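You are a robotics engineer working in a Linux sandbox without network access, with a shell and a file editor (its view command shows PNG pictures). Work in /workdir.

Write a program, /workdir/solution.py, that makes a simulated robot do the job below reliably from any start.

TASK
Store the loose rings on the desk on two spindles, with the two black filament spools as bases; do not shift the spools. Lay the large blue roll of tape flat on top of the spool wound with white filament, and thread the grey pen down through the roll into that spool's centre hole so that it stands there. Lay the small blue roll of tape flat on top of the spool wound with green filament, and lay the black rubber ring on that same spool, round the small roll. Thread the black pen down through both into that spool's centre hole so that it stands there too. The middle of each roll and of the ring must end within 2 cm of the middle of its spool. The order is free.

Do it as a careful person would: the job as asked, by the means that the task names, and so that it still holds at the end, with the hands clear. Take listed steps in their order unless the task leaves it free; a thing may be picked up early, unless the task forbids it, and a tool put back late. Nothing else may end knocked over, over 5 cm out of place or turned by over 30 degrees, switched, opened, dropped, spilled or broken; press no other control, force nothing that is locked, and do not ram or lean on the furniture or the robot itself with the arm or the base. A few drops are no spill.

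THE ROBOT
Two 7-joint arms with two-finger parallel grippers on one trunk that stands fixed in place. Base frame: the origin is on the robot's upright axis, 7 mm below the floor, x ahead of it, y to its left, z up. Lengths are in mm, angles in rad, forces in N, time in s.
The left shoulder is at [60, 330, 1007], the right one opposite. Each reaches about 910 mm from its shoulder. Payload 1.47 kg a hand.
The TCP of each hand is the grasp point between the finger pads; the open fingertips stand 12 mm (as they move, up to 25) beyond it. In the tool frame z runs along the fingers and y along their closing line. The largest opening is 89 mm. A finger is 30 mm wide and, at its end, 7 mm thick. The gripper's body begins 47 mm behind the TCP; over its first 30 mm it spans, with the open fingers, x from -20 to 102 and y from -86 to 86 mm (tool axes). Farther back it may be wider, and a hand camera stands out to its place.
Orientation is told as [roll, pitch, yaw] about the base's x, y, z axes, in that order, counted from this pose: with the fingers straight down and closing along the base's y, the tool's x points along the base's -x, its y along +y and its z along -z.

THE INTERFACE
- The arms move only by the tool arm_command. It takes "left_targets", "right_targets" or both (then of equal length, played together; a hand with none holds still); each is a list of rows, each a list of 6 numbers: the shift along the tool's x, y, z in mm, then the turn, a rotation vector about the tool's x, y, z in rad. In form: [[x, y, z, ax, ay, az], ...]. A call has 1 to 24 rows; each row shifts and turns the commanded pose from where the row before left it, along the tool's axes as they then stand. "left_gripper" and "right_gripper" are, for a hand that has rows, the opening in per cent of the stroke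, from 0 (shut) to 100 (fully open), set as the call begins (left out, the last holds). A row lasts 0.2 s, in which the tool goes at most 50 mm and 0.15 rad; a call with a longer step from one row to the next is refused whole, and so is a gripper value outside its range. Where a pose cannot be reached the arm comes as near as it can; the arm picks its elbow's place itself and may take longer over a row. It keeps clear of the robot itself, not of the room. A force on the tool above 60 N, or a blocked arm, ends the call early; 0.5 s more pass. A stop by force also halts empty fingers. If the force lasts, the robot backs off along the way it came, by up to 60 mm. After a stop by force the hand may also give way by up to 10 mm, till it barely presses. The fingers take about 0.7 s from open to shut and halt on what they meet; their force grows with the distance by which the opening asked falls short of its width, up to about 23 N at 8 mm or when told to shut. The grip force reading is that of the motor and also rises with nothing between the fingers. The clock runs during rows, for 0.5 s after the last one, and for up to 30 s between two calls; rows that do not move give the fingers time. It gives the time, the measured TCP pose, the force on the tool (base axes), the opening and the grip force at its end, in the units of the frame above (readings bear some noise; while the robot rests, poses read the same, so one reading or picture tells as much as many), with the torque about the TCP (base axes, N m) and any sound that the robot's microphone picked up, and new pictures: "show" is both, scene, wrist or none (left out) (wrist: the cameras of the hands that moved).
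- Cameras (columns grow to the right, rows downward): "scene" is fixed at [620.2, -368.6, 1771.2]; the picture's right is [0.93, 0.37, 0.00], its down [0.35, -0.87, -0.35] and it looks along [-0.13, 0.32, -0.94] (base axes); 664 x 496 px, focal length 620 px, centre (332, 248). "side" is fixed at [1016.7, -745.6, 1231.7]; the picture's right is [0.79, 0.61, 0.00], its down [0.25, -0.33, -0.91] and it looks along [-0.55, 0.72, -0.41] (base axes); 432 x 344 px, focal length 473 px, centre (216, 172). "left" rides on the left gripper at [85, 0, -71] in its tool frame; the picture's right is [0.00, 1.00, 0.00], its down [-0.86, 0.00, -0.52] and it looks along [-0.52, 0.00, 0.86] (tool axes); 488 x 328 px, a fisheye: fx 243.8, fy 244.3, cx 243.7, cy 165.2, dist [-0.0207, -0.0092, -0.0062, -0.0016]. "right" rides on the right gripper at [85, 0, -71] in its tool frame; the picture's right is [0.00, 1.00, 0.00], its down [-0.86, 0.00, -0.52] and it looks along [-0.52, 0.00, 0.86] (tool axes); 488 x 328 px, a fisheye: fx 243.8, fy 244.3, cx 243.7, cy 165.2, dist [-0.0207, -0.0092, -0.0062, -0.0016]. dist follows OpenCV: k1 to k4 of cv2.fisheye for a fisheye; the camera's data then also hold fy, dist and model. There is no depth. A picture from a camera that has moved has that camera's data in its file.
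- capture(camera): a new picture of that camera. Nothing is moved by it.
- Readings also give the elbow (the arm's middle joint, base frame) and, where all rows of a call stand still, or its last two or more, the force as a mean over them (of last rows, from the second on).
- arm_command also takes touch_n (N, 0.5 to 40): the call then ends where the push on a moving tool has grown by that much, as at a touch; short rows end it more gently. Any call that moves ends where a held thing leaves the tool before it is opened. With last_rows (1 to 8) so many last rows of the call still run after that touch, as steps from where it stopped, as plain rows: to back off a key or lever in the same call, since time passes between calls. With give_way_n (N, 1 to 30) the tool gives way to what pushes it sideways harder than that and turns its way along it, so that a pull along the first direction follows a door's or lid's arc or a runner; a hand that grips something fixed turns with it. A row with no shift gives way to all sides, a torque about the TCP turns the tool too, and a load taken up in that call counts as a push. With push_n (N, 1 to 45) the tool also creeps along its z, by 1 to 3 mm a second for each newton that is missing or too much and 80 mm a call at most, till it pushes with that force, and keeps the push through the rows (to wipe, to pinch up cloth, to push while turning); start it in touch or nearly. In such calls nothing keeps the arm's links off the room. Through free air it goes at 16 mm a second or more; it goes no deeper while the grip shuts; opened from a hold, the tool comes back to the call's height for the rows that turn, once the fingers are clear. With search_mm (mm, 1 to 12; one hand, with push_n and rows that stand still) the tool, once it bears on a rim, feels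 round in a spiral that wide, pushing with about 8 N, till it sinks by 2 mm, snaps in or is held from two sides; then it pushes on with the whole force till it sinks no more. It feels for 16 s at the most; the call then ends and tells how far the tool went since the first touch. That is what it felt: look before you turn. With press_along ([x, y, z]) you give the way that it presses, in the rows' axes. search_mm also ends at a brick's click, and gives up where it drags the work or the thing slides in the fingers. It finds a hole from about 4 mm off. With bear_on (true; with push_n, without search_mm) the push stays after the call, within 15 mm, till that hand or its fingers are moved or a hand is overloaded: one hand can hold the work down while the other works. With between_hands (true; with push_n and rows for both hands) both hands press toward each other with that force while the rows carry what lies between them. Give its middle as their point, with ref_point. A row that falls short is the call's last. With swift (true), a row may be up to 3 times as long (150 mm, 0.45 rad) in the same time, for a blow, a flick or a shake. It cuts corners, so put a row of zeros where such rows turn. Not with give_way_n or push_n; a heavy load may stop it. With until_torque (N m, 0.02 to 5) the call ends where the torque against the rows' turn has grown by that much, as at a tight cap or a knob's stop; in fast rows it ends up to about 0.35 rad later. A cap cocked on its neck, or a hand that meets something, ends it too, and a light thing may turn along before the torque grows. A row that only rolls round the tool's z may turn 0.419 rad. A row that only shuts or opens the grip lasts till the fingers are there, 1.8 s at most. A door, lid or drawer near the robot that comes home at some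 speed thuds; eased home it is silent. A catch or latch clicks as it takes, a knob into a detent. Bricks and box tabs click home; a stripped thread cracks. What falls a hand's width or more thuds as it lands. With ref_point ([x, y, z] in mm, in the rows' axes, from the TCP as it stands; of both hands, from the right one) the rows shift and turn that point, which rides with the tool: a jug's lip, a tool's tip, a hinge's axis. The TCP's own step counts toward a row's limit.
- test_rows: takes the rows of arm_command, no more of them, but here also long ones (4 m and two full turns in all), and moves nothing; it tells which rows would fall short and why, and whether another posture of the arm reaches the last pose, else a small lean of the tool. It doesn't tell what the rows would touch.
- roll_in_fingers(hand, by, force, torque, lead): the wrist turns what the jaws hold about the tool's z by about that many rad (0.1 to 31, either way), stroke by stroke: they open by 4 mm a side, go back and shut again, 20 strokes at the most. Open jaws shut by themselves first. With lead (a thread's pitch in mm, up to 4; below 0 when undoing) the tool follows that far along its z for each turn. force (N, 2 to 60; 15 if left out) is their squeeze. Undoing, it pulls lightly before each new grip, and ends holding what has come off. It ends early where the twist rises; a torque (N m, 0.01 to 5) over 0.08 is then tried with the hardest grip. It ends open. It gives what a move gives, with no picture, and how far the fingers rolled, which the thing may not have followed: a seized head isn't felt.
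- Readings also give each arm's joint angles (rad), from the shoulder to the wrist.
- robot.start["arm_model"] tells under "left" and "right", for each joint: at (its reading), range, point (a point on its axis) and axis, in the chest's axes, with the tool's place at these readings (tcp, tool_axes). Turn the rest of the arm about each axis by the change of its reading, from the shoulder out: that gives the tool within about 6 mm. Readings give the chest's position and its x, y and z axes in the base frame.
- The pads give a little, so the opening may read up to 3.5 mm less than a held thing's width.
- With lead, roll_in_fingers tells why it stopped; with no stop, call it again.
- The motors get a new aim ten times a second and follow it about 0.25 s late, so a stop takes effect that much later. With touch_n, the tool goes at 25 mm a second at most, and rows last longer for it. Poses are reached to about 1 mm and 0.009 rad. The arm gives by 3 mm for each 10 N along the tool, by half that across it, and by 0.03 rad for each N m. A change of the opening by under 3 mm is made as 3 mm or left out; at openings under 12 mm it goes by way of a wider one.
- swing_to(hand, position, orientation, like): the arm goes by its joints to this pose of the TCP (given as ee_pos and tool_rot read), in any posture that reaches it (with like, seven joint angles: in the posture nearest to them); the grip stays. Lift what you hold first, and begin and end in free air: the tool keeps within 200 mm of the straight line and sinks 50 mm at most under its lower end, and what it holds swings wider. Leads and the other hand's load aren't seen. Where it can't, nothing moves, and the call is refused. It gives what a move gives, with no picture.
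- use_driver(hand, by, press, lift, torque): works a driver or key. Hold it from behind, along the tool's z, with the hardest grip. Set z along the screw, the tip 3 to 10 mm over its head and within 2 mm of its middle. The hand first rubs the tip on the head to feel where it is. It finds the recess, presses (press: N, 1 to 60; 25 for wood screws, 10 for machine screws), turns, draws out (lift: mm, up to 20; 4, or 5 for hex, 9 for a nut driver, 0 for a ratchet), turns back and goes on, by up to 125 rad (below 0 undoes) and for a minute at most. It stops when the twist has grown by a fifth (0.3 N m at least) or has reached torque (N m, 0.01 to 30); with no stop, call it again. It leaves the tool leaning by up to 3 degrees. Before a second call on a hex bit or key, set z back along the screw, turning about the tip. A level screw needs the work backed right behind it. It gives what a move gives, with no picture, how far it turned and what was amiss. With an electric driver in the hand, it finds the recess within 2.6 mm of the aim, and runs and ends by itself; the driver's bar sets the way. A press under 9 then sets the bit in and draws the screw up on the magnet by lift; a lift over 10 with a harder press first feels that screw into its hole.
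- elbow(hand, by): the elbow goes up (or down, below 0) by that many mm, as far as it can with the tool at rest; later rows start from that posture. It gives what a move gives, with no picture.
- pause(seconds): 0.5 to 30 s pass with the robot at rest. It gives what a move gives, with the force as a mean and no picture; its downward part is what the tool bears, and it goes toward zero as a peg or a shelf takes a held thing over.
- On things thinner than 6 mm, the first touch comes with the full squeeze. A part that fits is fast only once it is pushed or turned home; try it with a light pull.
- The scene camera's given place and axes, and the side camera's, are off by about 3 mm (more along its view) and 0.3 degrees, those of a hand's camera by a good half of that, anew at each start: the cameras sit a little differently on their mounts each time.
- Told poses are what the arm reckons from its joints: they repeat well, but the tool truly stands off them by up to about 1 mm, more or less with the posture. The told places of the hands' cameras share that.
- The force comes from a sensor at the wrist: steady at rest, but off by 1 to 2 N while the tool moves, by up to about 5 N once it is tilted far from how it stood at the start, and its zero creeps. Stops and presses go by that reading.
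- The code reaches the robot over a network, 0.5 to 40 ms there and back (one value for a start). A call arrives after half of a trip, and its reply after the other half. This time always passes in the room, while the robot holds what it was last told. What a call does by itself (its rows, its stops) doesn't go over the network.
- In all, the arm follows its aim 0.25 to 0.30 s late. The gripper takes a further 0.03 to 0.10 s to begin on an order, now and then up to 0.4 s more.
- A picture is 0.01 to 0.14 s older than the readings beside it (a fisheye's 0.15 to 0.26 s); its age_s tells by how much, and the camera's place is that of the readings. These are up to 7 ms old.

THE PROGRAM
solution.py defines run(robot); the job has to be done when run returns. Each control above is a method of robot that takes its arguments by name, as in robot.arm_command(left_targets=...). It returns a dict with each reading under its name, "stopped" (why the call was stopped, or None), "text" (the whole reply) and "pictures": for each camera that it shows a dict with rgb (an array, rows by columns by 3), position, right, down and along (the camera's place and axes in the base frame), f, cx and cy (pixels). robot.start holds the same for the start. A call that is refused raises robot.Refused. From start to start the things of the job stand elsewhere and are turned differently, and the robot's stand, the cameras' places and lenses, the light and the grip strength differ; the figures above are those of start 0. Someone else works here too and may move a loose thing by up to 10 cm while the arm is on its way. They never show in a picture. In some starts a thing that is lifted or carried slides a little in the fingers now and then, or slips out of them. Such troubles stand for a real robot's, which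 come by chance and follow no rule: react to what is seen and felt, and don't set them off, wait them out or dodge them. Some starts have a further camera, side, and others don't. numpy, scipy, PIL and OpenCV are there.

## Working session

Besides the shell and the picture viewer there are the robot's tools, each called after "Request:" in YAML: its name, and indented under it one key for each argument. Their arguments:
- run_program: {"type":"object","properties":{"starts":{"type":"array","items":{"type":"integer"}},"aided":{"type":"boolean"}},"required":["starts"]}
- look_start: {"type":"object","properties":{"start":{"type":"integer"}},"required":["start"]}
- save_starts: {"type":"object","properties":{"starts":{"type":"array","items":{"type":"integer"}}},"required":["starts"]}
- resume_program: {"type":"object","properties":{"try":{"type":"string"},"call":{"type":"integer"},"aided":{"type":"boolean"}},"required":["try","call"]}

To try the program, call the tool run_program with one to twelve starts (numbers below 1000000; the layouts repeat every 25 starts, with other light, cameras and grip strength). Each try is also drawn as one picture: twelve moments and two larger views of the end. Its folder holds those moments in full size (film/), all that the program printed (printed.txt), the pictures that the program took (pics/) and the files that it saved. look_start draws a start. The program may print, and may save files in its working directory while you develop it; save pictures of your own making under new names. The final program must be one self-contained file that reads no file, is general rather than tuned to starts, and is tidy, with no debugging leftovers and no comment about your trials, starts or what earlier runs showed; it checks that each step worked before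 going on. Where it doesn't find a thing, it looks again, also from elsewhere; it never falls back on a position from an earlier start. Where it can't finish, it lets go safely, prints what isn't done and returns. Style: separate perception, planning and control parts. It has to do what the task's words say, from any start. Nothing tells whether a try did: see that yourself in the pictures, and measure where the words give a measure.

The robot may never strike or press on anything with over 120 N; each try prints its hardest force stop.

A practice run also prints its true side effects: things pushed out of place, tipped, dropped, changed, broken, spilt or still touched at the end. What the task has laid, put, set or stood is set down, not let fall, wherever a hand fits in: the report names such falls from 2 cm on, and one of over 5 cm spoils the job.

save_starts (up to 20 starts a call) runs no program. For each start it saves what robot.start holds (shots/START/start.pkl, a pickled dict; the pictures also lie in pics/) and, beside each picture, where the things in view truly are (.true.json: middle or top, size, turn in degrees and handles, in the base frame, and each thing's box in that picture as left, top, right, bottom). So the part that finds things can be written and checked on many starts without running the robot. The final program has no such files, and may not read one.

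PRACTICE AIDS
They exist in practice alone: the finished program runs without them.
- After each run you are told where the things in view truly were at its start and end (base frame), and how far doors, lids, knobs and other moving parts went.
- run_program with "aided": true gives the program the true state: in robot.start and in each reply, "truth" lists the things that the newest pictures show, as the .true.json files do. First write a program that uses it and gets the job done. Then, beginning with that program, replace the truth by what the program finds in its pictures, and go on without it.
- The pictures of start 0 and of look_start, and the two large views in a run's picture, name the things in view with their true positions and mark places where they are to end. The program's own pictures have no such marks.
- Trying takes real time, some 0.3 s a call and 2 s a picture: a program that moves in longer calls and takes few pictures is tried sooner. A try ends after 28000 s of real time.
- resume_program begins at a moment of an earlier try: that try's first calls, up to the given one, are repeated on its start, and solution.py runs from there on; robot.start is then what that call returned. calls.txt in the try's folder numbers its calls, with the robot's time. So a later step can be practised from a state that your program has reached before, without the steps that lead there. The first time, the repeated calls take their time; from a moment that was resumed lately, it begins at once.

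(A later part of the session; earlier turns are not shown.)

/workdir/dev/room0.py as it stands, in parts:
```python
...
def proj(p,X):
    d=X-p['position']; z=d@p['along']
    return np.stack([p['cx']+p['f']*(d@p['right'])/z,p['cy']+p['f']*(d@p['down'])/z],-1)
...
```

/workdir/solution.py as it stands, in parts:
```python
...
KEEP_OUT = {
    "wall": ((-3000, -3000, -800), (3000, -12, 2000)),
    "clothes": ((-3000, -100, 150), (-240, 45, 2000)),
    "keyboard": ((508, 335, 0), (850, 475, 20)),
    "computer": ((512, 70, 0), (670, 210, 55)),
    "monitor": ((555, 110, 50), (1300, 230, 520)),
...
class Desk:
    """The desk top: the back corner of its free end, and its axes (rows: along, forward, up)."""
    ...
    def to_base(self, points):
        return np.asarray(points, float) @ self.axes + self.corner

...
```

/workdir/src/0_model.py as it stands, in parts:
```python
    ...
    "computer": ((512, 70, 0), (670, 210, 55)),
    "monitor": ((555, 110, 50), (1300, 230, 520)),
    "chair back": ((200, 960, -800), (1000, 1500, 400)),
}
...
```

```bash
                options += [(np.abs(posture - arm.posture).sum(), hand, posture)
                            for posture in postures[room > TRAVEL_MARGIN]]
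        return [option[1:] for option in sorted(options, key=lambda option: option[0])]

    def grasp(self, grasps, goal, hands=HANDS, effort=0.08):
        """The best of the grasps from which the same hand can bring the thing to the goal, or None."""
        grasps = list(grasps)
        name = grasps[0].thing.name
        poses = np.array([grasp.pose for grasp in grasps])
        options = []
        for hand, swivel in product(hands, (0.0, 0.5, -0.5) if name in PENS else (0.0,)):
            arm = self.arms[hand]
            at_work, work_usable = arm.kinematics.solve(poses, swivel)
            at_look, look_usable = arm.kinematics.solve(way_out(poses)[1], swivel)
            strain = 4.0 * np.clip(0.35 - arm.kinematics.slack(at_work), 0.0, None) + abs(swivel)
            strain += effort * np.abs(at_look - arm.posture).sum(1)
            options += [replace(grasps[i], hand=hand, posture=at_look[i], cost=grasps[i].cost + strain[i])
                        for i in np.flatnonzero(work_usable & look_usable)]
        best = None
        for option in sorted(options, key=lambda grasp: grasp.cost):
            bound = best.cost if best else np.inf
            if option.cost >= bound:
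                break
            cost = option.cost + self._approach_cost(option)
            if cost >= bound:
                continue
            cost += min((extra for extra, _ in self._set_downs(option.hand, option.held, goal, option.posture)),
                        default=np.inf)
            if cost < bound and self._works_out(option, goal):
                best = replace(option, cost=cost)
        return best

    def _approach_cost(self, grasp):
        above, look = way_out(grasp.pose)
        ignore = [grasp.thing.name] + [spool.name for spool in self.world.others()
                                       if spool.name in SPOOLS and rests_on(grasp.thing, spool)]
        poses = np.concatenate([straight_line(look, above, 30.0, 1.0), straight_line(above, grasp.pose, 12.0, 1.0)])
        clearance = self.hand_clearance(poses, grasp.opening, ignore).min()
        return crowding(clearance) if clearance > WORK_MARGIN else np.inf

    def _works_out(self, grasp, goal):
        track = self.arms[grasp.hand].kinematics.follow(grasp.posture, [way_out(grasp.pose)[0], grasp.pose])
        return (track is not None and self._links_clear(grasp.hand, track)
                and self.carry(grasp.hand, track[-1], grasp.held, goal) is not None)

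    def _links_clear(self, hand, track):
        return self.gaps(*self.arms[hand].kinematics.balls(track)[1:]).min() > 0.0

    def _set_downs(self, hand, held, goal, posture):
        """Pairs of cost and tool pose for setting a held thing down, the best first."""
        kinematics = self.arms[hand].kinematics
        poses = set_down_poses(held, goal)
        postures, usable = kinematics.solve(poses)
        if not usable.any():
            return []
        poses, postures = poses[usable], postures[usable]
        clearance = self.hand_clearance(poses, GRIPS[held.name].after, (held.name, BASE_OF[held.name]))
        costs = (crowding(clearance) - crowding(clearance.max()) + 0.15 * np.abs(postures - posture).sum(1)
                 + 4.0 * np.clip(0.35 - kinematics.slack(postures), 0.0, None))
        return [(costs[i], poses[i]) for i in np.argsort(costs) if clearance[i] > WORK_MARGIN]

    def hover_height(self, goal):
        """How far over its goal a thing is clear of what is stacked there."""
        tops = [thing.top[2] for thing in self.world.others(goal.name, *PENS)
                if np.linalg.norm((thing.centre - goal.centre)[:2]) < SPOOL_SHAPE.outer]
        return max([goal.foot[2], *tops]) - goal.foot[2] + CARRY_MARGIN + 8.0

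    def carry(self, hand, posture, held, goal):
        """Poses that take a held thing to just over its goal, as low as is clear; or None."""
        kinematics = self.arms[hand].kinematics
        start, (centres, radii) = kinematics.pose(posture), held.balls()
        for _, final in self._set_downs(hand, held, goal, posture)[:8]:
            hover = shifted(final, UP * self.hover_height(goal))
            level = max(hover[2, 3] - start[2, 3], 0.0)
            ways = [[shifted(start, UP * share * level), hover] for share in (0.3, 0.6, 1.0)]
            ways += [[shifted(start, UP * (level + extra)), shifted(hover, UP * extra), hover]
                     for extra in (30.0, 110.0)]
            for way in ways:
                track = kinematics.follow(posture, way)
                if track is None:
                    break
                gaps = np.c_[self.track_gaps(hand, track, GRIPS[held.name].width, [held.name], mind_other=False),
                             self.gaps(apply(kinematics.forward(track)[0], centres), radii, [held.name])]
                if self.keeps_clear(gaps, CARRY_MARGIN):
                    ending = kinematics.follow(track[-1], [final, *way_out(final)])
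                    if ending is not None and self._links_clear(hand, ending):
                        return way
                    break
        return None


def other_hand(hand):
    return HANDS[1 - HANDS.index(hand)]


def rests_on(thing, spool):
    return (np.linalg.norm((thing.centre - spool.centre)[:2]) < spool.shape.outer
            and thing.centre[2] > spool.top[2])

E
cat > src/3_control.py <<'E'

# ======================================================================================
# Control
# ======================================================================================

ROWS_PER_CALL = 24
STILL_ROW = [0.0] * 6


class Arm:
    """Moves one arm and keeps its latest readings and its commanded pose."""

    def __init__(self, robot, hand):
        self.robot, self.hand = robot, hand
        self.kinematics = Kinematics(robot.start["arm_model"][hand], np.array(robot.start["chest position"]))
        self._read(robot.start)
        self.aim = self.pose
        self.held = None

    def _read(self, reply):
        rotation = Rotation.from_euler("xyz", reply[f"{self.hand}_tool_rot"]).as_matrix() @ FINGERS_DOWN
        self.pose = make_pose(rotation, reply[f"{self.hand}_ee_pos"])
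        self.posture = np.array(reply[f"{self.hand}_joint angles"])
        self.opening = reply[f"{self.hand}_width"]
        return reply["stopped"]

    def _command(self, rows, **options):
        return self._read(self.robot.arm_command(**{f"{self.hand}_targets": rows}, **options))

    def _play(self, poses, **options):
        """Sends the tool through poses, a row each. Tells why it stopped early, if it did."""
        for first in range(0, len(poses), ROWS_PER_CALL):
            part = [self.aim, *poses[first:first + ROWS_PER_CALL]]
            stopped = self._command([np.concatenate(pose_step(a, b)).tolist() for a, b in zip(part, part[1:])],
                                    **options)
            self.aim = part[-1]
            if stopped:
                passed = np.concatenate([part[:1], *(straight_line(a, b, 0.2, 0.002) for a, b in zip(part, part[1:]))])
                nearest = passed[np.linalg.norm(passed[:, :3, 3] - self.pose[:3, 3], axis=1).argmin()]
                self.aim = self.pose if "measured one" in stopped else nearest
                return stopped
            shift, spin = pose_step(self.pose, self.aim)
            if np.linalg.norm(shift) > 6.0 or np.linalg.norm(spin) > 0.05:
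                self.aim = self.pose
                return "it fell short"
        return None

    def glide(self, *waypoints, stride=45.0, twist=0.14):
        """Moves on straight lines through free air."""
        poses = np.concatenate([straight_line(a, b, stride, twist, eased=True)
                                for a, b in zip((self.aim, *waypoints), waypoints)])
        stopped = self._play(poses)
        if stopped:
            raise Setback(f"the {self.hand} arm did not get through: {stopped}")

    def feel(self, goal, stride, force):
        """Moves towards a pose until it meets something. Tells whether it did."""
        return self._play(straight_line(self.aim, goal, stride, 0.03), touch_n=force) is not None

    def swing(self, posture, splits=2):
        """Moves by the joints; a swing that is refused as too wide is made in halves."""
        pose = self.kinematics.pose(posture)
        orientation = Rotation.from_matrix(pose[:3, :3] @ FINGERS_DOWN).as_euler("xyz")
        try:
            stopped = self._read(self.robot.swing_to(hand=self.hand, position=pose[:3, 3].tolist(),
                                                     orientation=orientation.tolist(), like=posture.tolist()))
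        except self.robot.Refused as refusal:
            if not splits:
                raise Setback(f"the {self.hand} arm cannot swing there: {refusal}") from refusal
            self.swing((self.posture + posture) / 2, splits - 1)
            self.swing(posture, splits - 1)
            return
        self.aim = self.pose if stopped else pose
        if stopped:
            raise Setback(f"the {self.hand} arm did not get through: {stopped}")

    def set_opening(self, opening):
        """Opens or shuts the fingers and waits until they rest."""
        for _ in range(3):
            before = self.opening
            self._command([STILL_ROW] * 2, **{f"{self.hand}_gripper": min(100.0, 100 * opening / FULL_OPENING)})
            if abs(self.opening - opening) < 1.5 or abs(self.opening - before) < 0.5:
                return

E
cat > dev/stubjob.py <<'E'
CAMERA_PLACE=np.array([85.,0,-71]); CAMERA_FREE_SIGHT=0.35
def truth_things(r):
    t=r['truth']; return [x for x in t if 'size' in x]
def run(robot):
    import pickle,time
    T=truth_things(robot.start)
    D=pickle.load(open('/workdir/dev/desk.pkl','rb'))
    import os; s=int(os.getcwd().split('start')[-1])%25
    O,u,v,z=D[s]; z=[t for t in T if t['name']=='pen'][0]['foot_top_z'][0]
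    world=World(Desk(np.r_[O,z],np.array([[*u,0],[*v,0],[0,0,1.]])))
    def mk(name,t):
        a=np.radians(t['yaw']); c=np.array(t['centre'],float)
        if name in PENS and abs(c[2]-z-4.6)<1.5: c[2]=z+4.6
        return Thing(name,c,np.array([np.cos(a),np.sin(a),0]) if name in PENS else UP)
    kind={RING:'ball stand',SMALL_ROLL:'insulating tape',LARGE_ROLL:'masking tape',GREY_PEN:'pen',BLACK_PEN:'pen',WHITE_SPOOL:'filament spool',GREEN_SPOOL:'filament spool'}
    def upd(r):
        T=truth_things(r)
        for n,k in kind.items():
            c=[t for t in T if t['name']==k]
            if n in PENS+SPOOLS:
                if len(c)==2: world.note(mk(n,c[n in(BLACK_PEN,GREEN_SPOOL)]))
            elif c: world.note(mk(n,c[0]))
    upd(robot.start); world.note(Thing(TOY,world.desk.to_base([267,98,27]),UP))
    arms={h:Arm(robot,h) for h in HANDS}; P=Planner(world,arms); eye=robot.start['pictures']['scene']['position']
    parked=set()
    def travel(h,q):
        for x in P.route(h,q,arms[h].opening): arms[h].swing(x)
    def park(h):
        if h not in parked: travel(h,P.parking(h,eye)); parked.add(h)
    def cap(c,tag):
        robot.tag=tag; upd(robot.capture(camera=c))
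    for h in HANDS: park(h)
    cap('scene','survey')
    for sp in SPOOLS:
        h,q=P.viewpoints(world.things[sp].top,[x for x in HANDS if x not in parked] or HANDS,0.7,260)[0]
        park(other_hand(h)); parked.discard(h); travel(h,q); cap(h,'spool:'+sp)
    for name in BASE_OF:
      for attempt in range(3):
       try:
        t0=time.time()
        def plan(hands=HANDS,effort=.08):
            th=world.things[name]
            gs=pen_grasps(th,np.radians([45,38,52,30,22,15]),(42,30,52)) if name in PENS else ring_grasps(th)
            return P.grasp(gs,world.goal(name),hands,effort)
        g=plan()
        if g is None: print(name,'NO PLAN'); break
        h=g.hand; arm=arms[h]; grip=GRIPS[name]
        print(name,h,'cost %.2f lean %.0f open %.0f plan %.1fs'%(g.cost,np.degrees(np.arcsin(g.pose[2,0])),g.opening,time.time()-t0))
        park(other_hand(h)); parked.discard(h); travel(h,g.posture); arm.set_opening(g.opening); cap(h,'look:'+name)
        if np.linalg.norm(world.things[name].centre-g.thing.centre)>3: print('moved'); continue
        above,look=way_out(g.pose); arm.glide(above)
        if arm.feel(shifted(g.pose,UP*4),5,4): print('early touch'); arm.glide(above,look); cap(h,'look:'+name); continue
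        if grip.floor_gap<3:
            hit=arm.feel(shifted(g.pose,-UP*6),1,2); zz=lowest_fingertip(arm.pose,g.opening)[2]; print(' touch',hit,round(zz-z,1))
            arm.glide(shifted(g.pose,UP*(zz-z if hit else 0)))
        else: arm.glide(g.pose)
        arm.set_opening(0); w=arm.opening; held=g.thing.moved(np.linalg.inv(arm.pose)); cap(h,'gripped:'+name)
        if w<grip.width-8: print('empty',w); arm.set_opening(g.opening); arm.glide(above,look); cap(h,'look:'+name); continue
        goal=world.goal(name); way=P.carry(h,arm.posture,held,goal)
        arm.glide(way[0],stride=25); cap(h,'lifted:'+name); arm.glide(*way[1:],stride=30,twist=.12); cap(h,'hover:'+name)
        if name in PENS and 'side' in robot.start['pictures']: cap('side','hover:'+name)
        print(' w',w,arm.opening,'held err',(world.things[name].centre-held.moved(arm.pose).centre).round(1))
        final=shifted(way[-1],-UP*P.hover_height(goal))
        hit=arm.feel(shifted(final,UP*5),3,3) or arm.feel(shifted(final,-UP*6),1,2.5)
        print(' set',hit,(arm.pose[:3,3]-final[:3,3]).round(1))
        arm.set_opening(grip.after); arm.glide(*way_out(arm.aim),stride=25); cap(h,'placed:'+name)
        print(' result',(world.things[name].centre-goal.centre).round(1)); 
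        if name in PENS: world.note(goal)
        kind.pop(name) if name in PENS else 0
        break
       except Setback as e:
        print(name,'SETBACK',e); cap(h,'lost:'+name); arm.set_opening(50); park(h); cap('scene','lost:'+name)
    for h in HANDS: park(h)
    cap('scene','end')
E
cat > dev/rec.py <<'E'


# ---- development recorder ----
class _Rec:
    def __init__(s,robot):
        s._r=robot; s.start=robot.start; s.Refused=robot.Refused; s.tag=''; s.log=[('start','',{},robot.start)]
    def __getattr__(s,n):
        f=getattr(s._r,n)
        def g(**k):
            import sys
            fr=sys._getframe(1); st=[]
            while fr and len(st)<7: st.append(fr.f_code.co_name); fr=fr.f_back
            r=f(**k); s.log.append((n,s.tag or '<'.join(st),k,r)); s.tag=''
            return r
        return g
_run=run
def run(robot):
    import pickle
    r=_Rec(robot)
    try: _run(r)
    finally: pickle.dump(r.log,open('log.pkl','wb'))
E
cat src/0_model.py src/2_planning.py src/3_control.py dev/stubjob.py dev/rec.py > solution.py
cat > dev/fake.py <<'E'
# kinematic stand-in for the robot, to check planning offline
import sys,pickle,json,os,numpy as np
sys.path.insert(0,'/workdir'); sys.path.insert(0,'/workdir/dev')
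import solution as S
from scipy.spatial.transform import Rotation
class Fake:
    class Refused(Exception): pass
    def __init__(s,n):
        s.start=pickle.load(open(f'/workdir/shots/{n}/start.pkl','rb'))
        s.start['truth']=json.load(open(f'/workdir/shots/{n}/pics/000_scene.true.json'))['things']
        s.st=dict(s.start); s.k={h:S.Kinematics(s.start['arm_model'][h],np.array(s.start['chest position'])) for h in S.HANDS}
    def put(s,h,q):
        T=s.k[h].pose(np.array(q)); s.st.update({h+'_joint angles':list(q),h+'_ee_pos':T[:3,3],h+'_tool_rot':Rotation.from_matrix(T[:3,:3]@S.FINGERS_DOWN).as_euler('xyz')}); return dict(s.st)
    def swing_to(s,hand,like,**k): return s.put(hand,like)
    def capture(s,camera): return s.st
    def arm_command(s,**k):
        h='left' if 'left_targets' in k else 'right'; q=np.array(s.st[h+'_joint angles']); T=s.k[h].pose(q); W=[]
        if h+'_gripper' in k: s.st[h+'_width']=k[h+'_gripper']*.89 or 60
        for r in k[h+'_targets']: T=T@S.make_pose(Rotation.from_rotvec(r[3:]).as_matrix(),r[:3]); W.append(T)
        return s.put(h,s.k[h].follow(q,W)[-1])
for n in map(int,sys.argv[1:]):
    os.makedirs(f'/tmp/f/start{n}',exist_ok=True); os.chdir(f'/tmp/f/start{n}'); print('==',n); S._run(Fake(n))
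E
export OMP_NUM_THREADS=1; time python3 dev/fake.py 0 1 2 3 4 5 6 7 8 9 10 11 12 13 14 2>&1 | grep -v '^ [a-z]' | tr '\n' '|' | sed 's/==/\n/g; s/cost //g; s/plan //g; s/open //g'
```

```text
 0|rubber ring right 1.53 lean -10 42 0.4s|small roll right 0.26 lean 0 84 0.2s|large roll right 0.34 lean 0 42 0.5s|black pen left 1.26 lean 45 28 0.2s|grey pen left 1.22 lean 45 28 0.2s|
 1|rubber ring left 0.27 lean 0 42 0.3s|small roll left 1.23 lean -10 84 0.3s|large roll left 0.95 lean -10 42 0.3s|black pen left 4.69 lean 22 28 1.1s|grey pen right 1.40 lean 45 28 0.3s|
 2|rubber ring right 1.59 lean -20 42 0.3s|small roll right 0.29 lean 0 84 0.3s|large roll left 0.39 lean 0 42 0.3s|black pen right 0.96 lean 45 28 0.2s|grey pen left 0.87 lean 45 28 0.2s|
 3|rubber ring left 1.86 lean 20 42 0.4s|small roll right 0.67 lean 0 84 0.3s|large roll left 0.37 lean 0 42 0.3s|black pen left 1.23 lean 45 28 0.3s|grey pen left 1.00 lean 45 28 0.2s|
 4|rubber ring left 1.95 lean 28 42 0.2s|small roll right 0.60 lean 0 84 0.4s|large roll left 0.35 lean 0 42 0.3s|black pen right 1.40 lean 45 28 0.2s|grey pen left 1.00 lean 45 28 0.2s|
 5|rubber ring right 1.34 lean 0 42 0.4s|small roll right 0.33 lean 0 84 0.3s|large roll left 0.40 lean 0 42 0.5s|black pen right 2.02 lean 38 28 0.2s|grey pen left 1.30 lean 45 28 0.3s|
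 6|rubber ring left 1.54 lean 20 42 0.2s|small roll right 0.45 lean 0 84 0.2s|large roll left 0.32 lean 0 42 0.3s|black pen left 1.14 lean 45 28 0.2s|grey pen right 1.05 lean 45 28 0.2s|
 7|rubber ring right 1.79 lean -20 42 0.4s|rubber ring SETBACK the right arm has no clear way|rubber ring right 1.79 lean -20 42 0.4s|rubber ring SETBACK the right arm has no clear way|rubber ring right 1.79 lean -20 42 0.4s|rubber ring SETBACK the right arm has no clear way|small roll right 0.68 lean 0 84 0.5s|small roll SETBACK the right arm has no clear way|small roll right 0.68 lean 0 84 0.5s|small roll SETBACK the right arm has no clear way|small roll right 0.68 lean 0 84 0.5s|small roll SETBACK the right arm has no clear way|large roll left 0.37 lean 0 42 0.3s|black pen right 1.10 lean 45 28 0.5s|black pen SETBACK the right arm has no clear way|black pen right 1.10 lean 45 28 0.6s|black pen SETBACK the right arm has no clear way|black pen right 1.10 lean 45 28 0.5s|black pen SETBACK the right arm has no clear way|grey pen left 0.98 lean 45 28 0.2s|
 8|rubber ring right 1.38 lean -10 42 0.4s|small roll right 0.66 lean 0 84 0.4s|large roll left 0.37 lean 0 42 0.3s|black pen left 1.10 lean 45 28 0.2s|grey pen left 1.23 lean 45 28 0.3s|
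 9|rubber ring right 1.78 lean -20 42 0.2s|small roll right 0.25 lean 0 84 0.2s|large roll left 0.37 lean 0 42 0.4s|black pen right 1.01 lean 45 28 0.3s|grey pen left 0.85 lean 45 28 0.2s|
 10|rubber ring left 1.89 lean 28 42 0.2s|small roll right 0.47 lean 0 84 0.3s|large roll left 0.35 lean 0 42 0.3s|black pen left 1.02 lean 45 28 0.2s|grey pen left 1.16 lean 45 28 0.2s|
 11|rubber ring right 2.78 lean 35 42 0.2s|small roll right 0.33 lean 0 84 0.2s|large roll left 0.32 lean 0 42 0.2s|black pen right 0.94 lean 45 28 0.2s|grey pen right 1.12 lean 45 28 0.2s|
 12|rubber ring right 2.20 lean -20 42 0.6s|small roll right 1.03 lean 10 84 1.6s|large roll left 0.42 lean 0 42 0.3s|large roll SETBACK the right arm has no clear way|large roll left 0.42 lean 0 42 0.3s|large roll SETBACK the right arm has no clear way|large roll left 0.42 lean 0 42 0.3s|large roll SETBACK the right arm has no clear way|black pen left 1.60 lean 45 28 0.2s|black pen SETBACK the right arm has no clear way|black pen left 1.60 lean 45 28 0.2s|black pen SETBACK the right arm has no clear way|black pen left 1.60 lean 45 28 0.2s|black pen SETBACK the right arm has no clear way|grey pen left 0.97 lean 45 28 0.2s|grey pen SETBACK the right arm has no clear way|grey pen left 0.97 lean 45 28 0.2s|grey pen SETBACK the right arm has no clear way|grey pen left 0.97 lean 45 28 0.2s|grey pen SETBACK the right arm has no clear way|Traceback (most recent call last):|  File "/workdir/dev/fake.py", line 22, in <module>|    os.makedirs(f'/tmp/f/start{n}',exist_ok=True); os.chdir(f'/tmp/f/start{n}'); print('
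',n); S._run(Fake(n))|                                                                                                ~~~~~~^^^^^^^^^|  File "/workdir/solution.py", line 791, in run|    for h in HANDS: park(h)|                    ~~~~^^^|  File "/workdir/solution.py", line 747, in park|    if h not in parked: travel(h,P.parking(h,eye)); parked.add(h)|                        ~~~~~~^^^^^^^^^^^^^^^^^^^^|  File "/workdir/solution.py", line 745, in travel|    for x in P.route(h,q,arms[h].opening): arms[h].swing(x)|             ~~~~~~~^^^^^^^^^^^^^^^^^^^^^|  File "/workdir/solution.py", line 501, in route|    raise Setback(f"the {hand} arm has no clear way")|solution.Setback: the right arm has no clear way|
real	0m45.425s
user	0m44.765s
sys	0m0.535s
```

```bash
cd /workdir; python3 - <<'E'
import sys,pickle,cv2,numpy as np,itertools; sys.path.insert(0,'dev')
from room0 import proj
import solution as S
D=pickle.load(open('dev/desk.pkl','rb'))
S.KEEP_OUT['chair back']=((300,1050,0),(800,1250,250))
ims=[]
for s,c in ((6,'scene'),(9,'scene'),(1,'scene'),(5,'side'),(2,'side'),(7,'side')):
    p=pickle.load(open(f'shots/{s}/start.pkl','rb'))['pictures'][c]; O,u,v,z=D[s]; d=S.Desk(np.r_[O,z],np.array([[*u,0],[*v,0],[0,0,1.]]))
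    im=(255*(p['rgb']/255.)**.5).astype(np.uint8)
    for n,(lo,hi) in S.KEEP_OUT.items():
        if n in('wall','clothes'): continue
        C=list(itertools.product(*zip(lo,hi)))
        for a,b in itertools.combinations(C,2):
            if sum(x!=y for x,y in zip(a,b))==1:
                A=proj(p,d.to_base([a,b])).astype(int); cv2.line(im,tuple(A[0].tolist()),tuple(A[1].tolist()),(255,255,0) if a[2]==hi[2] else (0,255,0),1)
    ims.append(cv2.resize(im,(560,420)))
cv2.imwrite('/tmp/ma.png',np.vstack([np.hstack(ims[:3]),np.hstack(ims[3:])])[:,:,::-1])
E
```

```text
(no output)
```

View /tmp/ma.png

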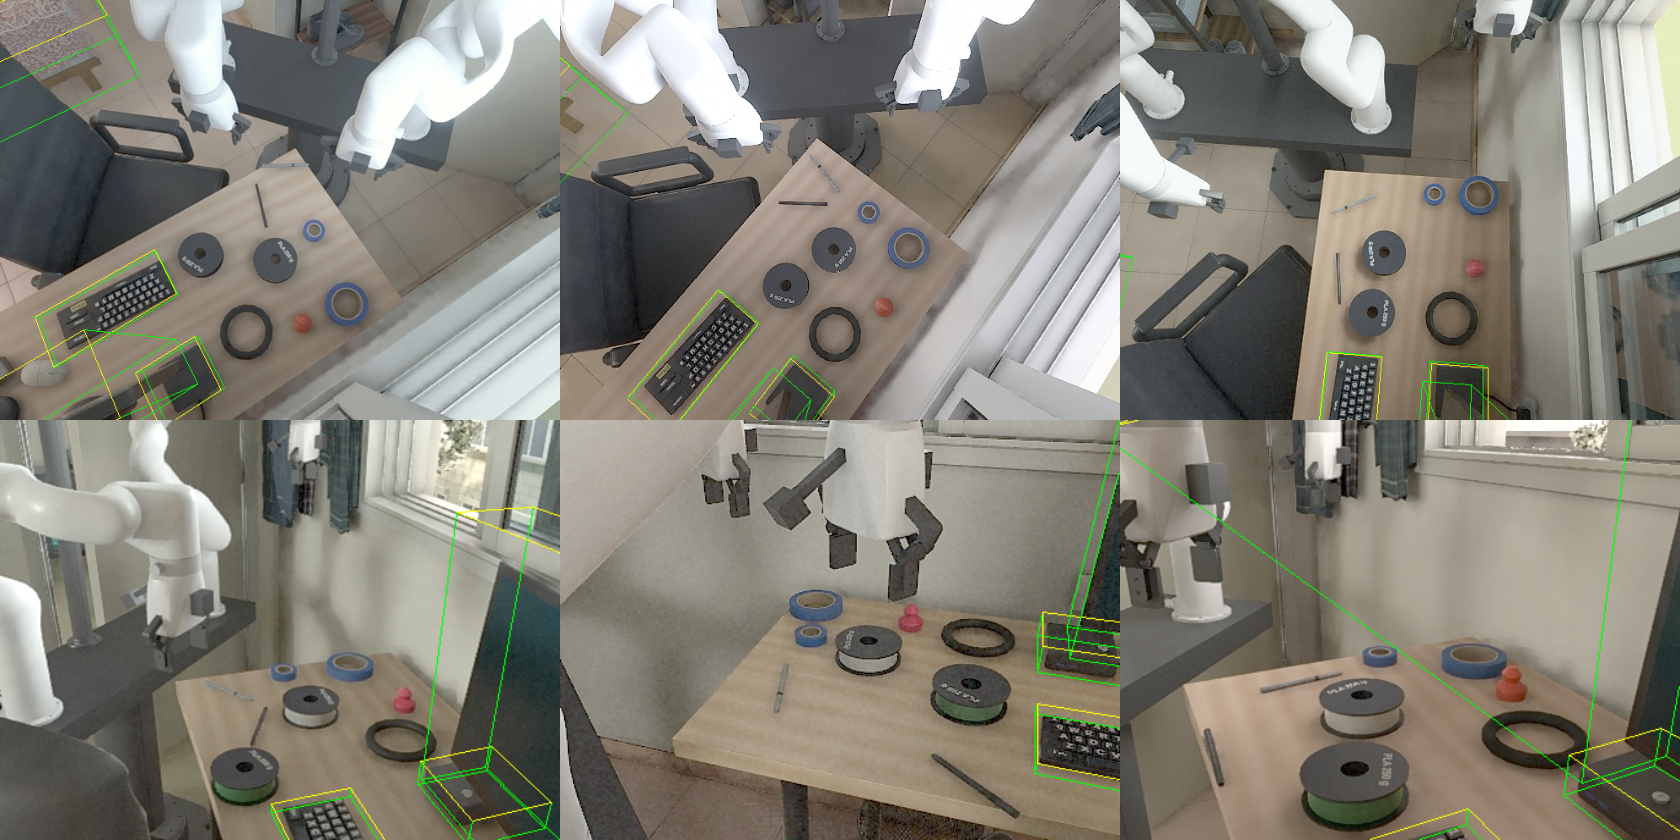

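```bash
cd /workdir; sed -i 's/"chair back": ((200, 960, -800), (1000, 1500, 400))/"chair back": ((520, 780, -800), (1400, 1500, 400))/; s/"monitor": ((555, 110, 50)/"monitor": ((580, 110, 50)/' src/0_model.py; cat src/0_model.py src/2_planning.py src/3_control.py dev/stubjob.py dev/rec.py > solution.py; export OMP_NUM_THREADS=1; python3 dev/fake.py 7 12 13 14 2>&1 | grep -v '^ [a-z]' | tr '\n' '|' | sed 's/==/\n/g; s/cost //g; s/plan //g; s/open //g'
```

```text
 7|rubber ring right 1.71 lean -20 42 0.3s|small roll right 0.56 lean 0 84 0.4s|large roll left 0.37 lean 0 42 0.2s|black pen right 1.20 lean 45 28 0.2s|grey pen left 0.98 lean 45 28 0.2s|
 12|rubber ring right 2.00 lean -20 42 0.3s|small roll right 1.08 lean 10 84 0.5s|large roll left 0.42 lean 0 42 0.3s|black pen left 1.45 lean 45 28 0.2s|grey pen left 0.96 lean 45 28 0.2s|
 13|rubber ring right 0.61 lean 0 42 0.3s|small roll right 0.97 lean 10 84 0.5s|large roll left 0.40 lean 0 42 0.5s|black pen right 0.86 lean 45 28 0.2s|grey pen left 1.33 lean 45 28 0.2s|
 14|rubber ring left 2.05 lean 28 42 0.2s|small roll right 0.74 lean 0 84 0.2s|large roll left 0.69 lean 0 42 0.3s|black pen right 0.95 lean 45 28 0.2s|grey pen left 1.23 lean 45 28 0.3s|
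```

Request:
run_program:
  starts: [0,4]
  aided: true

```text
start 0: the program ran to its end; ended at 177 s after 124 calls; force stops 0; side effects: none; picture: runs/005_start0/film.png
truly, at the start (base frame, mm): masking tape middle [593.0, 108.0, 759.0], turned -46.0 degrees; filament spool middle [566.0, -79.0, 767.0], turned 43.0 degrees; pen middle [386.0, -115.0, 751.0], turned -10.0 degrees; insulating tape middle [475.0, 51.0, 756.0], turned 142.0 degrees; filament spool middle [660.0, -221.0, 767.0], turned 41.0 degrees; ball stand middle [812.0, -123.0, 757.0], turned -49.0 degrees; pen middle [513.0, -321.0, 751.0], turned 169.0 degrees; keyboard esc key middle [691.0, -406.0, 762.0], slid to -0.0 (shut 0.0, open 3.0); keyboard letter z key middle [715.0, -403.0, 762.0], slid to -0.0 (shut 0.0, open 3.0); keyboard letter a key middle [726.0, -385.0, 762.0], slid to -0.0 (shut 0.0, open 3.0); keyboard letter x key middle [727.0, -418.0, 762.0], slid to -0.0 (shut 0.0, open 3.0); keyboard letter s key middle [738.0, -400.0, 762.0], slid to -0.0 (shut 0.0, open 3.0); keyboard letter q key middle [737.0, -368.0, 762.0], slid to -0.0 (shut 0.0, open 3.0); keyboard letter c key middle [739.0, -434.0, 762.0], slid to -0.0 (shut 0.0, open 3.0); keyboard letter d key middle [750.0, -415.0, 762.0], slid to -0.0 (shut 0.0, open 3.0); keyboard letter w key middle [749.0, -383.0, 762.0], slid to -0.0 (shut 0.0, open 3.0)
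truly, at the end (base frame, mm): masking tape middle [563.0, -79.0, 799.0], turned -55.0 degrees; filament spool middle [566.0, -79.0, 767.0], turned 43.0 degrees; pen middle [566.0, -80.0, 817.0], turned 86.0 degrees; insulating tape middle [660.0, -220.0, 796.0], turned 102.0 degrees; filament spool middle [660.0, -220.0, 767.0], turned 41.0 degrees; ball stand middle [659.0, -223.0, 797.0], turned -70.0 degrees; pen middle [660.0, -219.0, 817.0], turned 111.0 degrees; flannel shirt middle [409.0, 576.0, 1446.0], turned -49.0 degrees
truly, parts that move: keyboard esc key slides from 0 (shut) to 3 (open) mm: -0 at the start, -0 to -0 on the way, -0 at the end; keyboard letter z key slides from 0 (shut) to 3 (open) mm: -0 at the start, -0 to -0 on the way, -0 at the end; keyboard letter a key slides from 0 (shut) to 3 (open) mm: -0 at the start, -0 to -0 on the way, -0 at the end; keyboard letter x key slides from 0 (shut) to 3 (open) mm: -0 at the start, -0 to -0 on the way, -0 at the end; keyboard letter s key slides from 0 (shut) to 3 (open) mm: -0 at the start, -0 to -0 on the way, -0 at the end; keyboard letter q key slides from 0 (shut) to 3 (open) mm: -0 at the start, -0 to -0 on the way, -0 at the end; keyboard letter c key slides from 0 (shut) to 3 (open) mm: -0 at the start, -0 to -0 on the way, -0 at the end; keyboard letter d key slides from 0 (shut) to 3 (open) mm: -0 at the start, -0 to -0 on the way, -0 at the end
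rubber ring right cost 1.54 lean -10 open 42 plan 0.4s
 touch True 1.0
 w 22.1 21.6 held err [-1.4 -1.9 -2.4]
 set True [-0.5 -0.1  2.6]
 result [-1. -2.  0.]
small roll right cost 0.35 lean 0 open 84 plan 0.4s
 w 61.6 61.6 held err [-0.8 -0.4  0.3]
 set True [ 1.   0.  -0.5]
 result [ 0.   0.  -0.5]
large roll right cost 0.35 lean 0 open 42 plan 0.5s
 w 18.9 18.9 held err [-3.2 -0.5 -3.5]
 set True [ 0.4 -0.3  3.5]
 result [-3.   0.  -0.5]
black pen left cost 1.26 lean 45 open 28 plan 0.2s
 touch True 0.1
 w 10.3 9.9 held err [-0.3 -0.7  0. ]
 set True [ 0.7  0.4 -0.2]
 result [0. 1. 0.]
grey pen left cost 1.22 lean 45 open 28 plan 0.2s
 touch True 0.1
grey pen SETBACK the left arm did not get through: stopped in row 6 (left hand): the held thing left the tool; the commanded pose is now the measured one
grey pen left cost 1.11 lean 45 open 28 plan 0.2s
 touch True 0.1
 w 10.3 10.3 held err [-0.1 -0.1  0.1]
 set True [-0.2 -0.6 -0.1]
 result [ 0. -1.  0.]

start 4: the program ran to its end; ended at 185 s after 128 calls; force stops 0; side effects: none; picture: runs/005_start4/film.png
truly, at the start (base frame, mm): masking tape middle [626.0, 230.0, 750.0], turned -39.0 degrees; filament spool middle [595.0, -17.0, 758.0], turned -128.0 degrees; pen middle [466.0, 13.0, 742.0], turned 72.0 degrees; insulating tape middle [564.0, 125.0, 747.0], turned 47.0 degrees; filament spool middle [674.0, -135.0, 758.0], turned 140.0 degrees; ball stand middle [822.0, 38.0, 748.0], turned -43.0 degrees; pen middle [583.0, -192.0, 742.0], turned -27.0 degrees; flannel shirt middle [296.0, 634.0, 1437.0], turned -39.0 degrees
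truly, at the end (base frame, mm): masking tape middle [598.0, -19.0, 790.0], turned -66.0 degrees; filament spool middle [595.0, -17.0, 758.0], turned -128.0 degrees; pen middle [595.0, -17.0, 808.0], turned -161.0 degrees; insulating tape middle [674.0, -134.0, 787.0], turned 22.0 degrees; filament spool middle [674.0, -135.0, 758.0], turned 140.0 degrees; ball stand middle [674.0, -135.0, 788.0], turned -73.0 degrees; pen middle [676.0, -134.0, 808.0], turned -138.0 degrees; flannel shirt middle [296.0, 634.0, 1437.0], turned -39.0 degrees
truly, parts that move: keyboard one key slides from 0 (shut) to 3 (open) mm: -0 at the start, -0 to -0 on the way, -0 at the end; keyboard letter q key slides from 0 (shut) to 3 (open) mm: -0 at the start, -0 to -0 on the way, -0 at the end; keyboard two key slides from 0 (shut) to 3 (open) mm: -0 at the start, -0 to -0 on the way, -0 at the end; keyboard letter a key slides from 0 (shut) to 3 (open) mm: -0 at the start, -0 to -0 on the way, -0 at the end; keyboard esc key slides from 0 (shut) to 3 (open) mm: -0 at the start, -0 to -0 on the way, -0 at the end; keyboard letter w key slides from 0 (shut) to 3 (open) mm: -0 at the start, -0 to -0 on the way, -0 at the end; keyboard letter z key slides from 0 (shut) to 3 (open) mm: -0 at the start, -0 to -0 on the way, -0 at the end; keyboard three key slides from 0 (shut) to 3 (open) mm: -0 at the start, -0 to -0 on the way, -0 at the end
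rubber ring left cost 1.95 lean 28 open 42 plan 0.2s
 touch True 0.3
 w 21.1 21.1 held err [ 0.3 -0.5  0.2]
 set True [ 0.2 -0.5  0.1]
 result [0. 0. 0.]
small roll right cost 0.60 lean 0 open 84 plan 0.4s
 w 62.0 62.0 held err [-0.2  0.2  0.1]
 set True [ 0.3  0.7 -0.6]
 result [ 0.   1.  -0.5]
large roll left cost 0.36 lean 0 open 42 plan 0.3s
 w 20.5 20.1 held err [-0.3 -0.9 -3.9]
 set True [-0.4  0.4  3.3]
 result [ 3.  -2.  -0.5]
black pen right cost 1.40 lean 45 open 28 plan 0.2s
 touch True -0.3
 w 10.6 10.6 held err [ 0.9 -0.3  1.3]
 set True [ 0.4  0.  -0.8]
 result [2. 1. 0.]
grey pen left cost 1.00 lean 45 open 28 plan 0.2s
 touch True 0.3
grey pen SETBACK the left arm did not get through: stopped in row 7 (left hand): the held thing left the tool; the commanded pose is now the measured one
grey pen left cost 0.92 lean 45 open 28 plan 0.2s
 touch True 0.2
 w 10.6 9.9 held err [-0.1  0.5 -0.5]
 set True [ 0.3 -0.3  0.4]
 result [0. 0. 0.]
```

View /workdir/runs/005_start0/film.png

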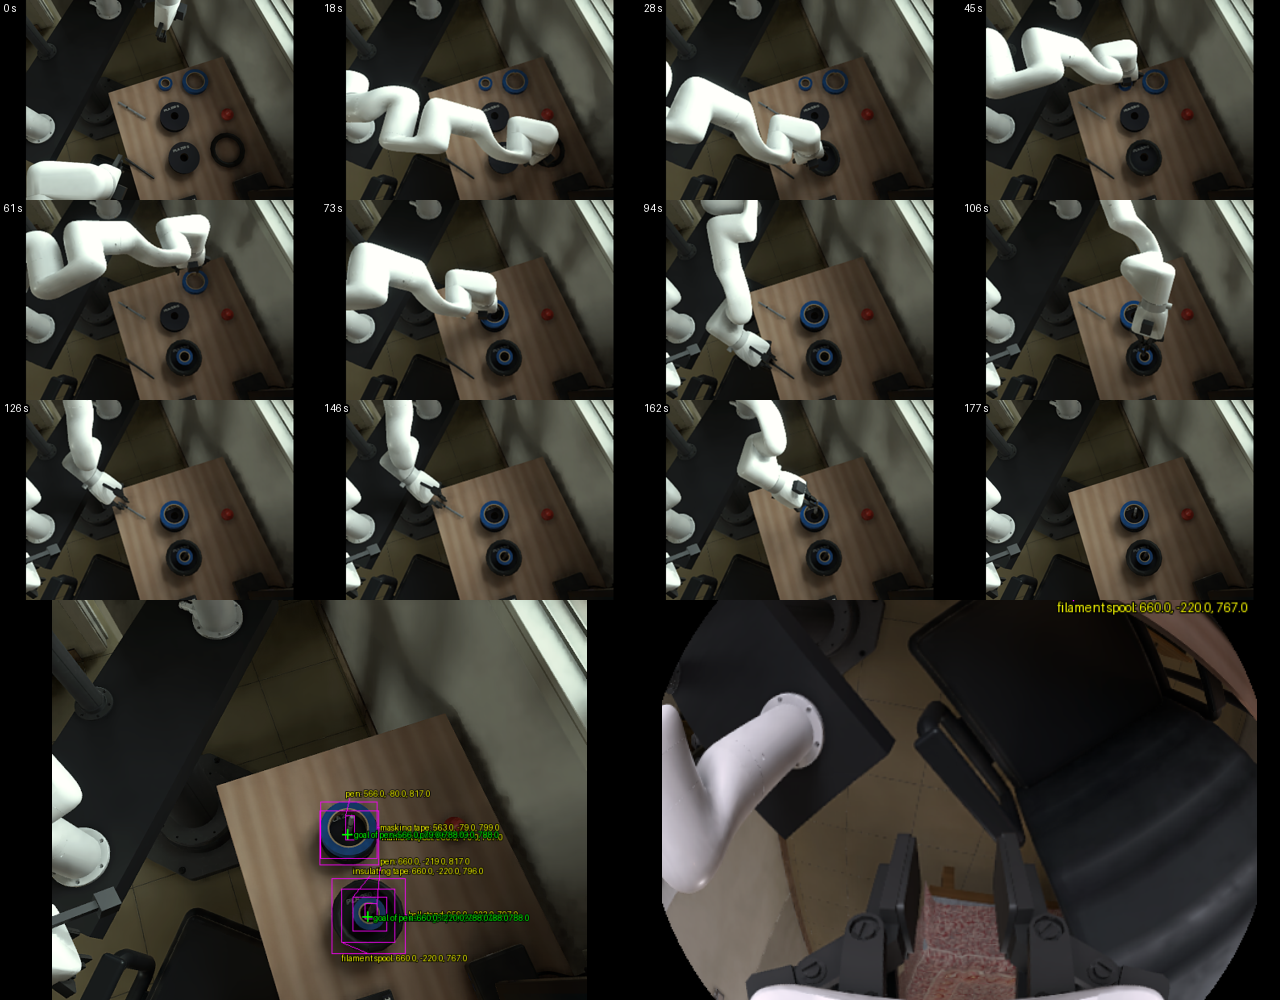

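```bash
cd /workdir; python3 - <<'E'
import pickle,numpy as np,cv2
for s in (0,4):
  L=pickle.load(open(f'runs/005_start{s}/log.pkl','rb'))
  i=[i for i,x in enumerate(L) if x[3].get('stopped') and 'left the' in x[3]['stopped']][0]
  for n,t,k,r in L[i-4:i+2]:
    print(n,t[:14],r.get('t'),r.get('left_ee_pos'),r.get('left_width'),r.get('left_finger_force'),len(k.get('left_targets',[])),[(x['centre'],x['yaw'],x['tilt']) for x in r['truth'] if x['name']=='pen'][:1],[l for l in r['text'].split('\n') if 'heard' in l])
L=pickle.load(open(f'runs/005_start0/log.pkl','rb'))
ims=[]
for n,t,k,r in L:
    if n=='capture' and k['camera'] in('left','right') and t.split(':')[0] in('look','lifted','hover','placed'):
        im=(255*(r['pictures'][k['camera']]['rgb']/255.)**.7).astype(np.uint8)[:,44:444].copy(); cv2.putText(im,t,(5,320),0,.5,(255,255,0)); ims.append(im)
ims=ims[:16]+ims[-4:]
cv2.imwrite('/tmp/ma.png',np.hstack([np.vstack(ims[i:i+4]) for i in range(0,20,4)])[:,:,::-1])
E
```

```text
arm_command _command<_play 129.1 [337.8, -106.6, 776.3] 28.8 0.1 1 [([386.0, -115.0, 751.0], -10.0, 0)] []
arm_command _command<set_o 130.5 [337.8, -106.5, 776.2] 10.3 22.6 2 [([386.0, -115.0, 751.0], -10.0, 0)] []
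arm_command _command<set_o 131.5 [337.8, -106.5, 776.2] 10.3 22.7 2 [([386.0, -115.0, 751.0], -10.0, 0)] []
capture gripped:grey p None None None None 0 [([386.0, -115.0, 751.0], -10.0, 0)] []
arm_command _command<_play 133.2 [337.4, -106.2, 869.1] 0.0 18.6 11 [([375.0, -113.0, 751.0], -10.0, 0)] []
capture lost:grey pen None None None None 0 [([375.0, -113.0, 751.0], -10.0, 0)] []
arm_command _command<set_o 143.4 [481.6, 59.3, 766.6] 10.6 25.5 2 [([466.0, 13.0, 743.0], 71.0, 0)] []
capture gripped:grey p None None None None 0 [([466.0, 13.0, 743.0], 71.0, 0)] []
arm_command _command<_play 146.2 [481.9, 59.3, 941.4] 10.6 26.0 11 [([466.0, 13.0, 917.0], 71.0, 0)] []
capture lifted:grey pe None None None None 0 [([466.0, 13.0, 917.0], 71.0, 0)] []
arm_command _command<_play 148.0 [500.2, 43.1, 941.7] 0.0 21.2 23 [([481.0, 13.0, 743.0], 67.0, 60)] []
capture lost:grey pen None None None None 0 [([481.0, 13.0, 743.0], 67.0, 60)] []
```

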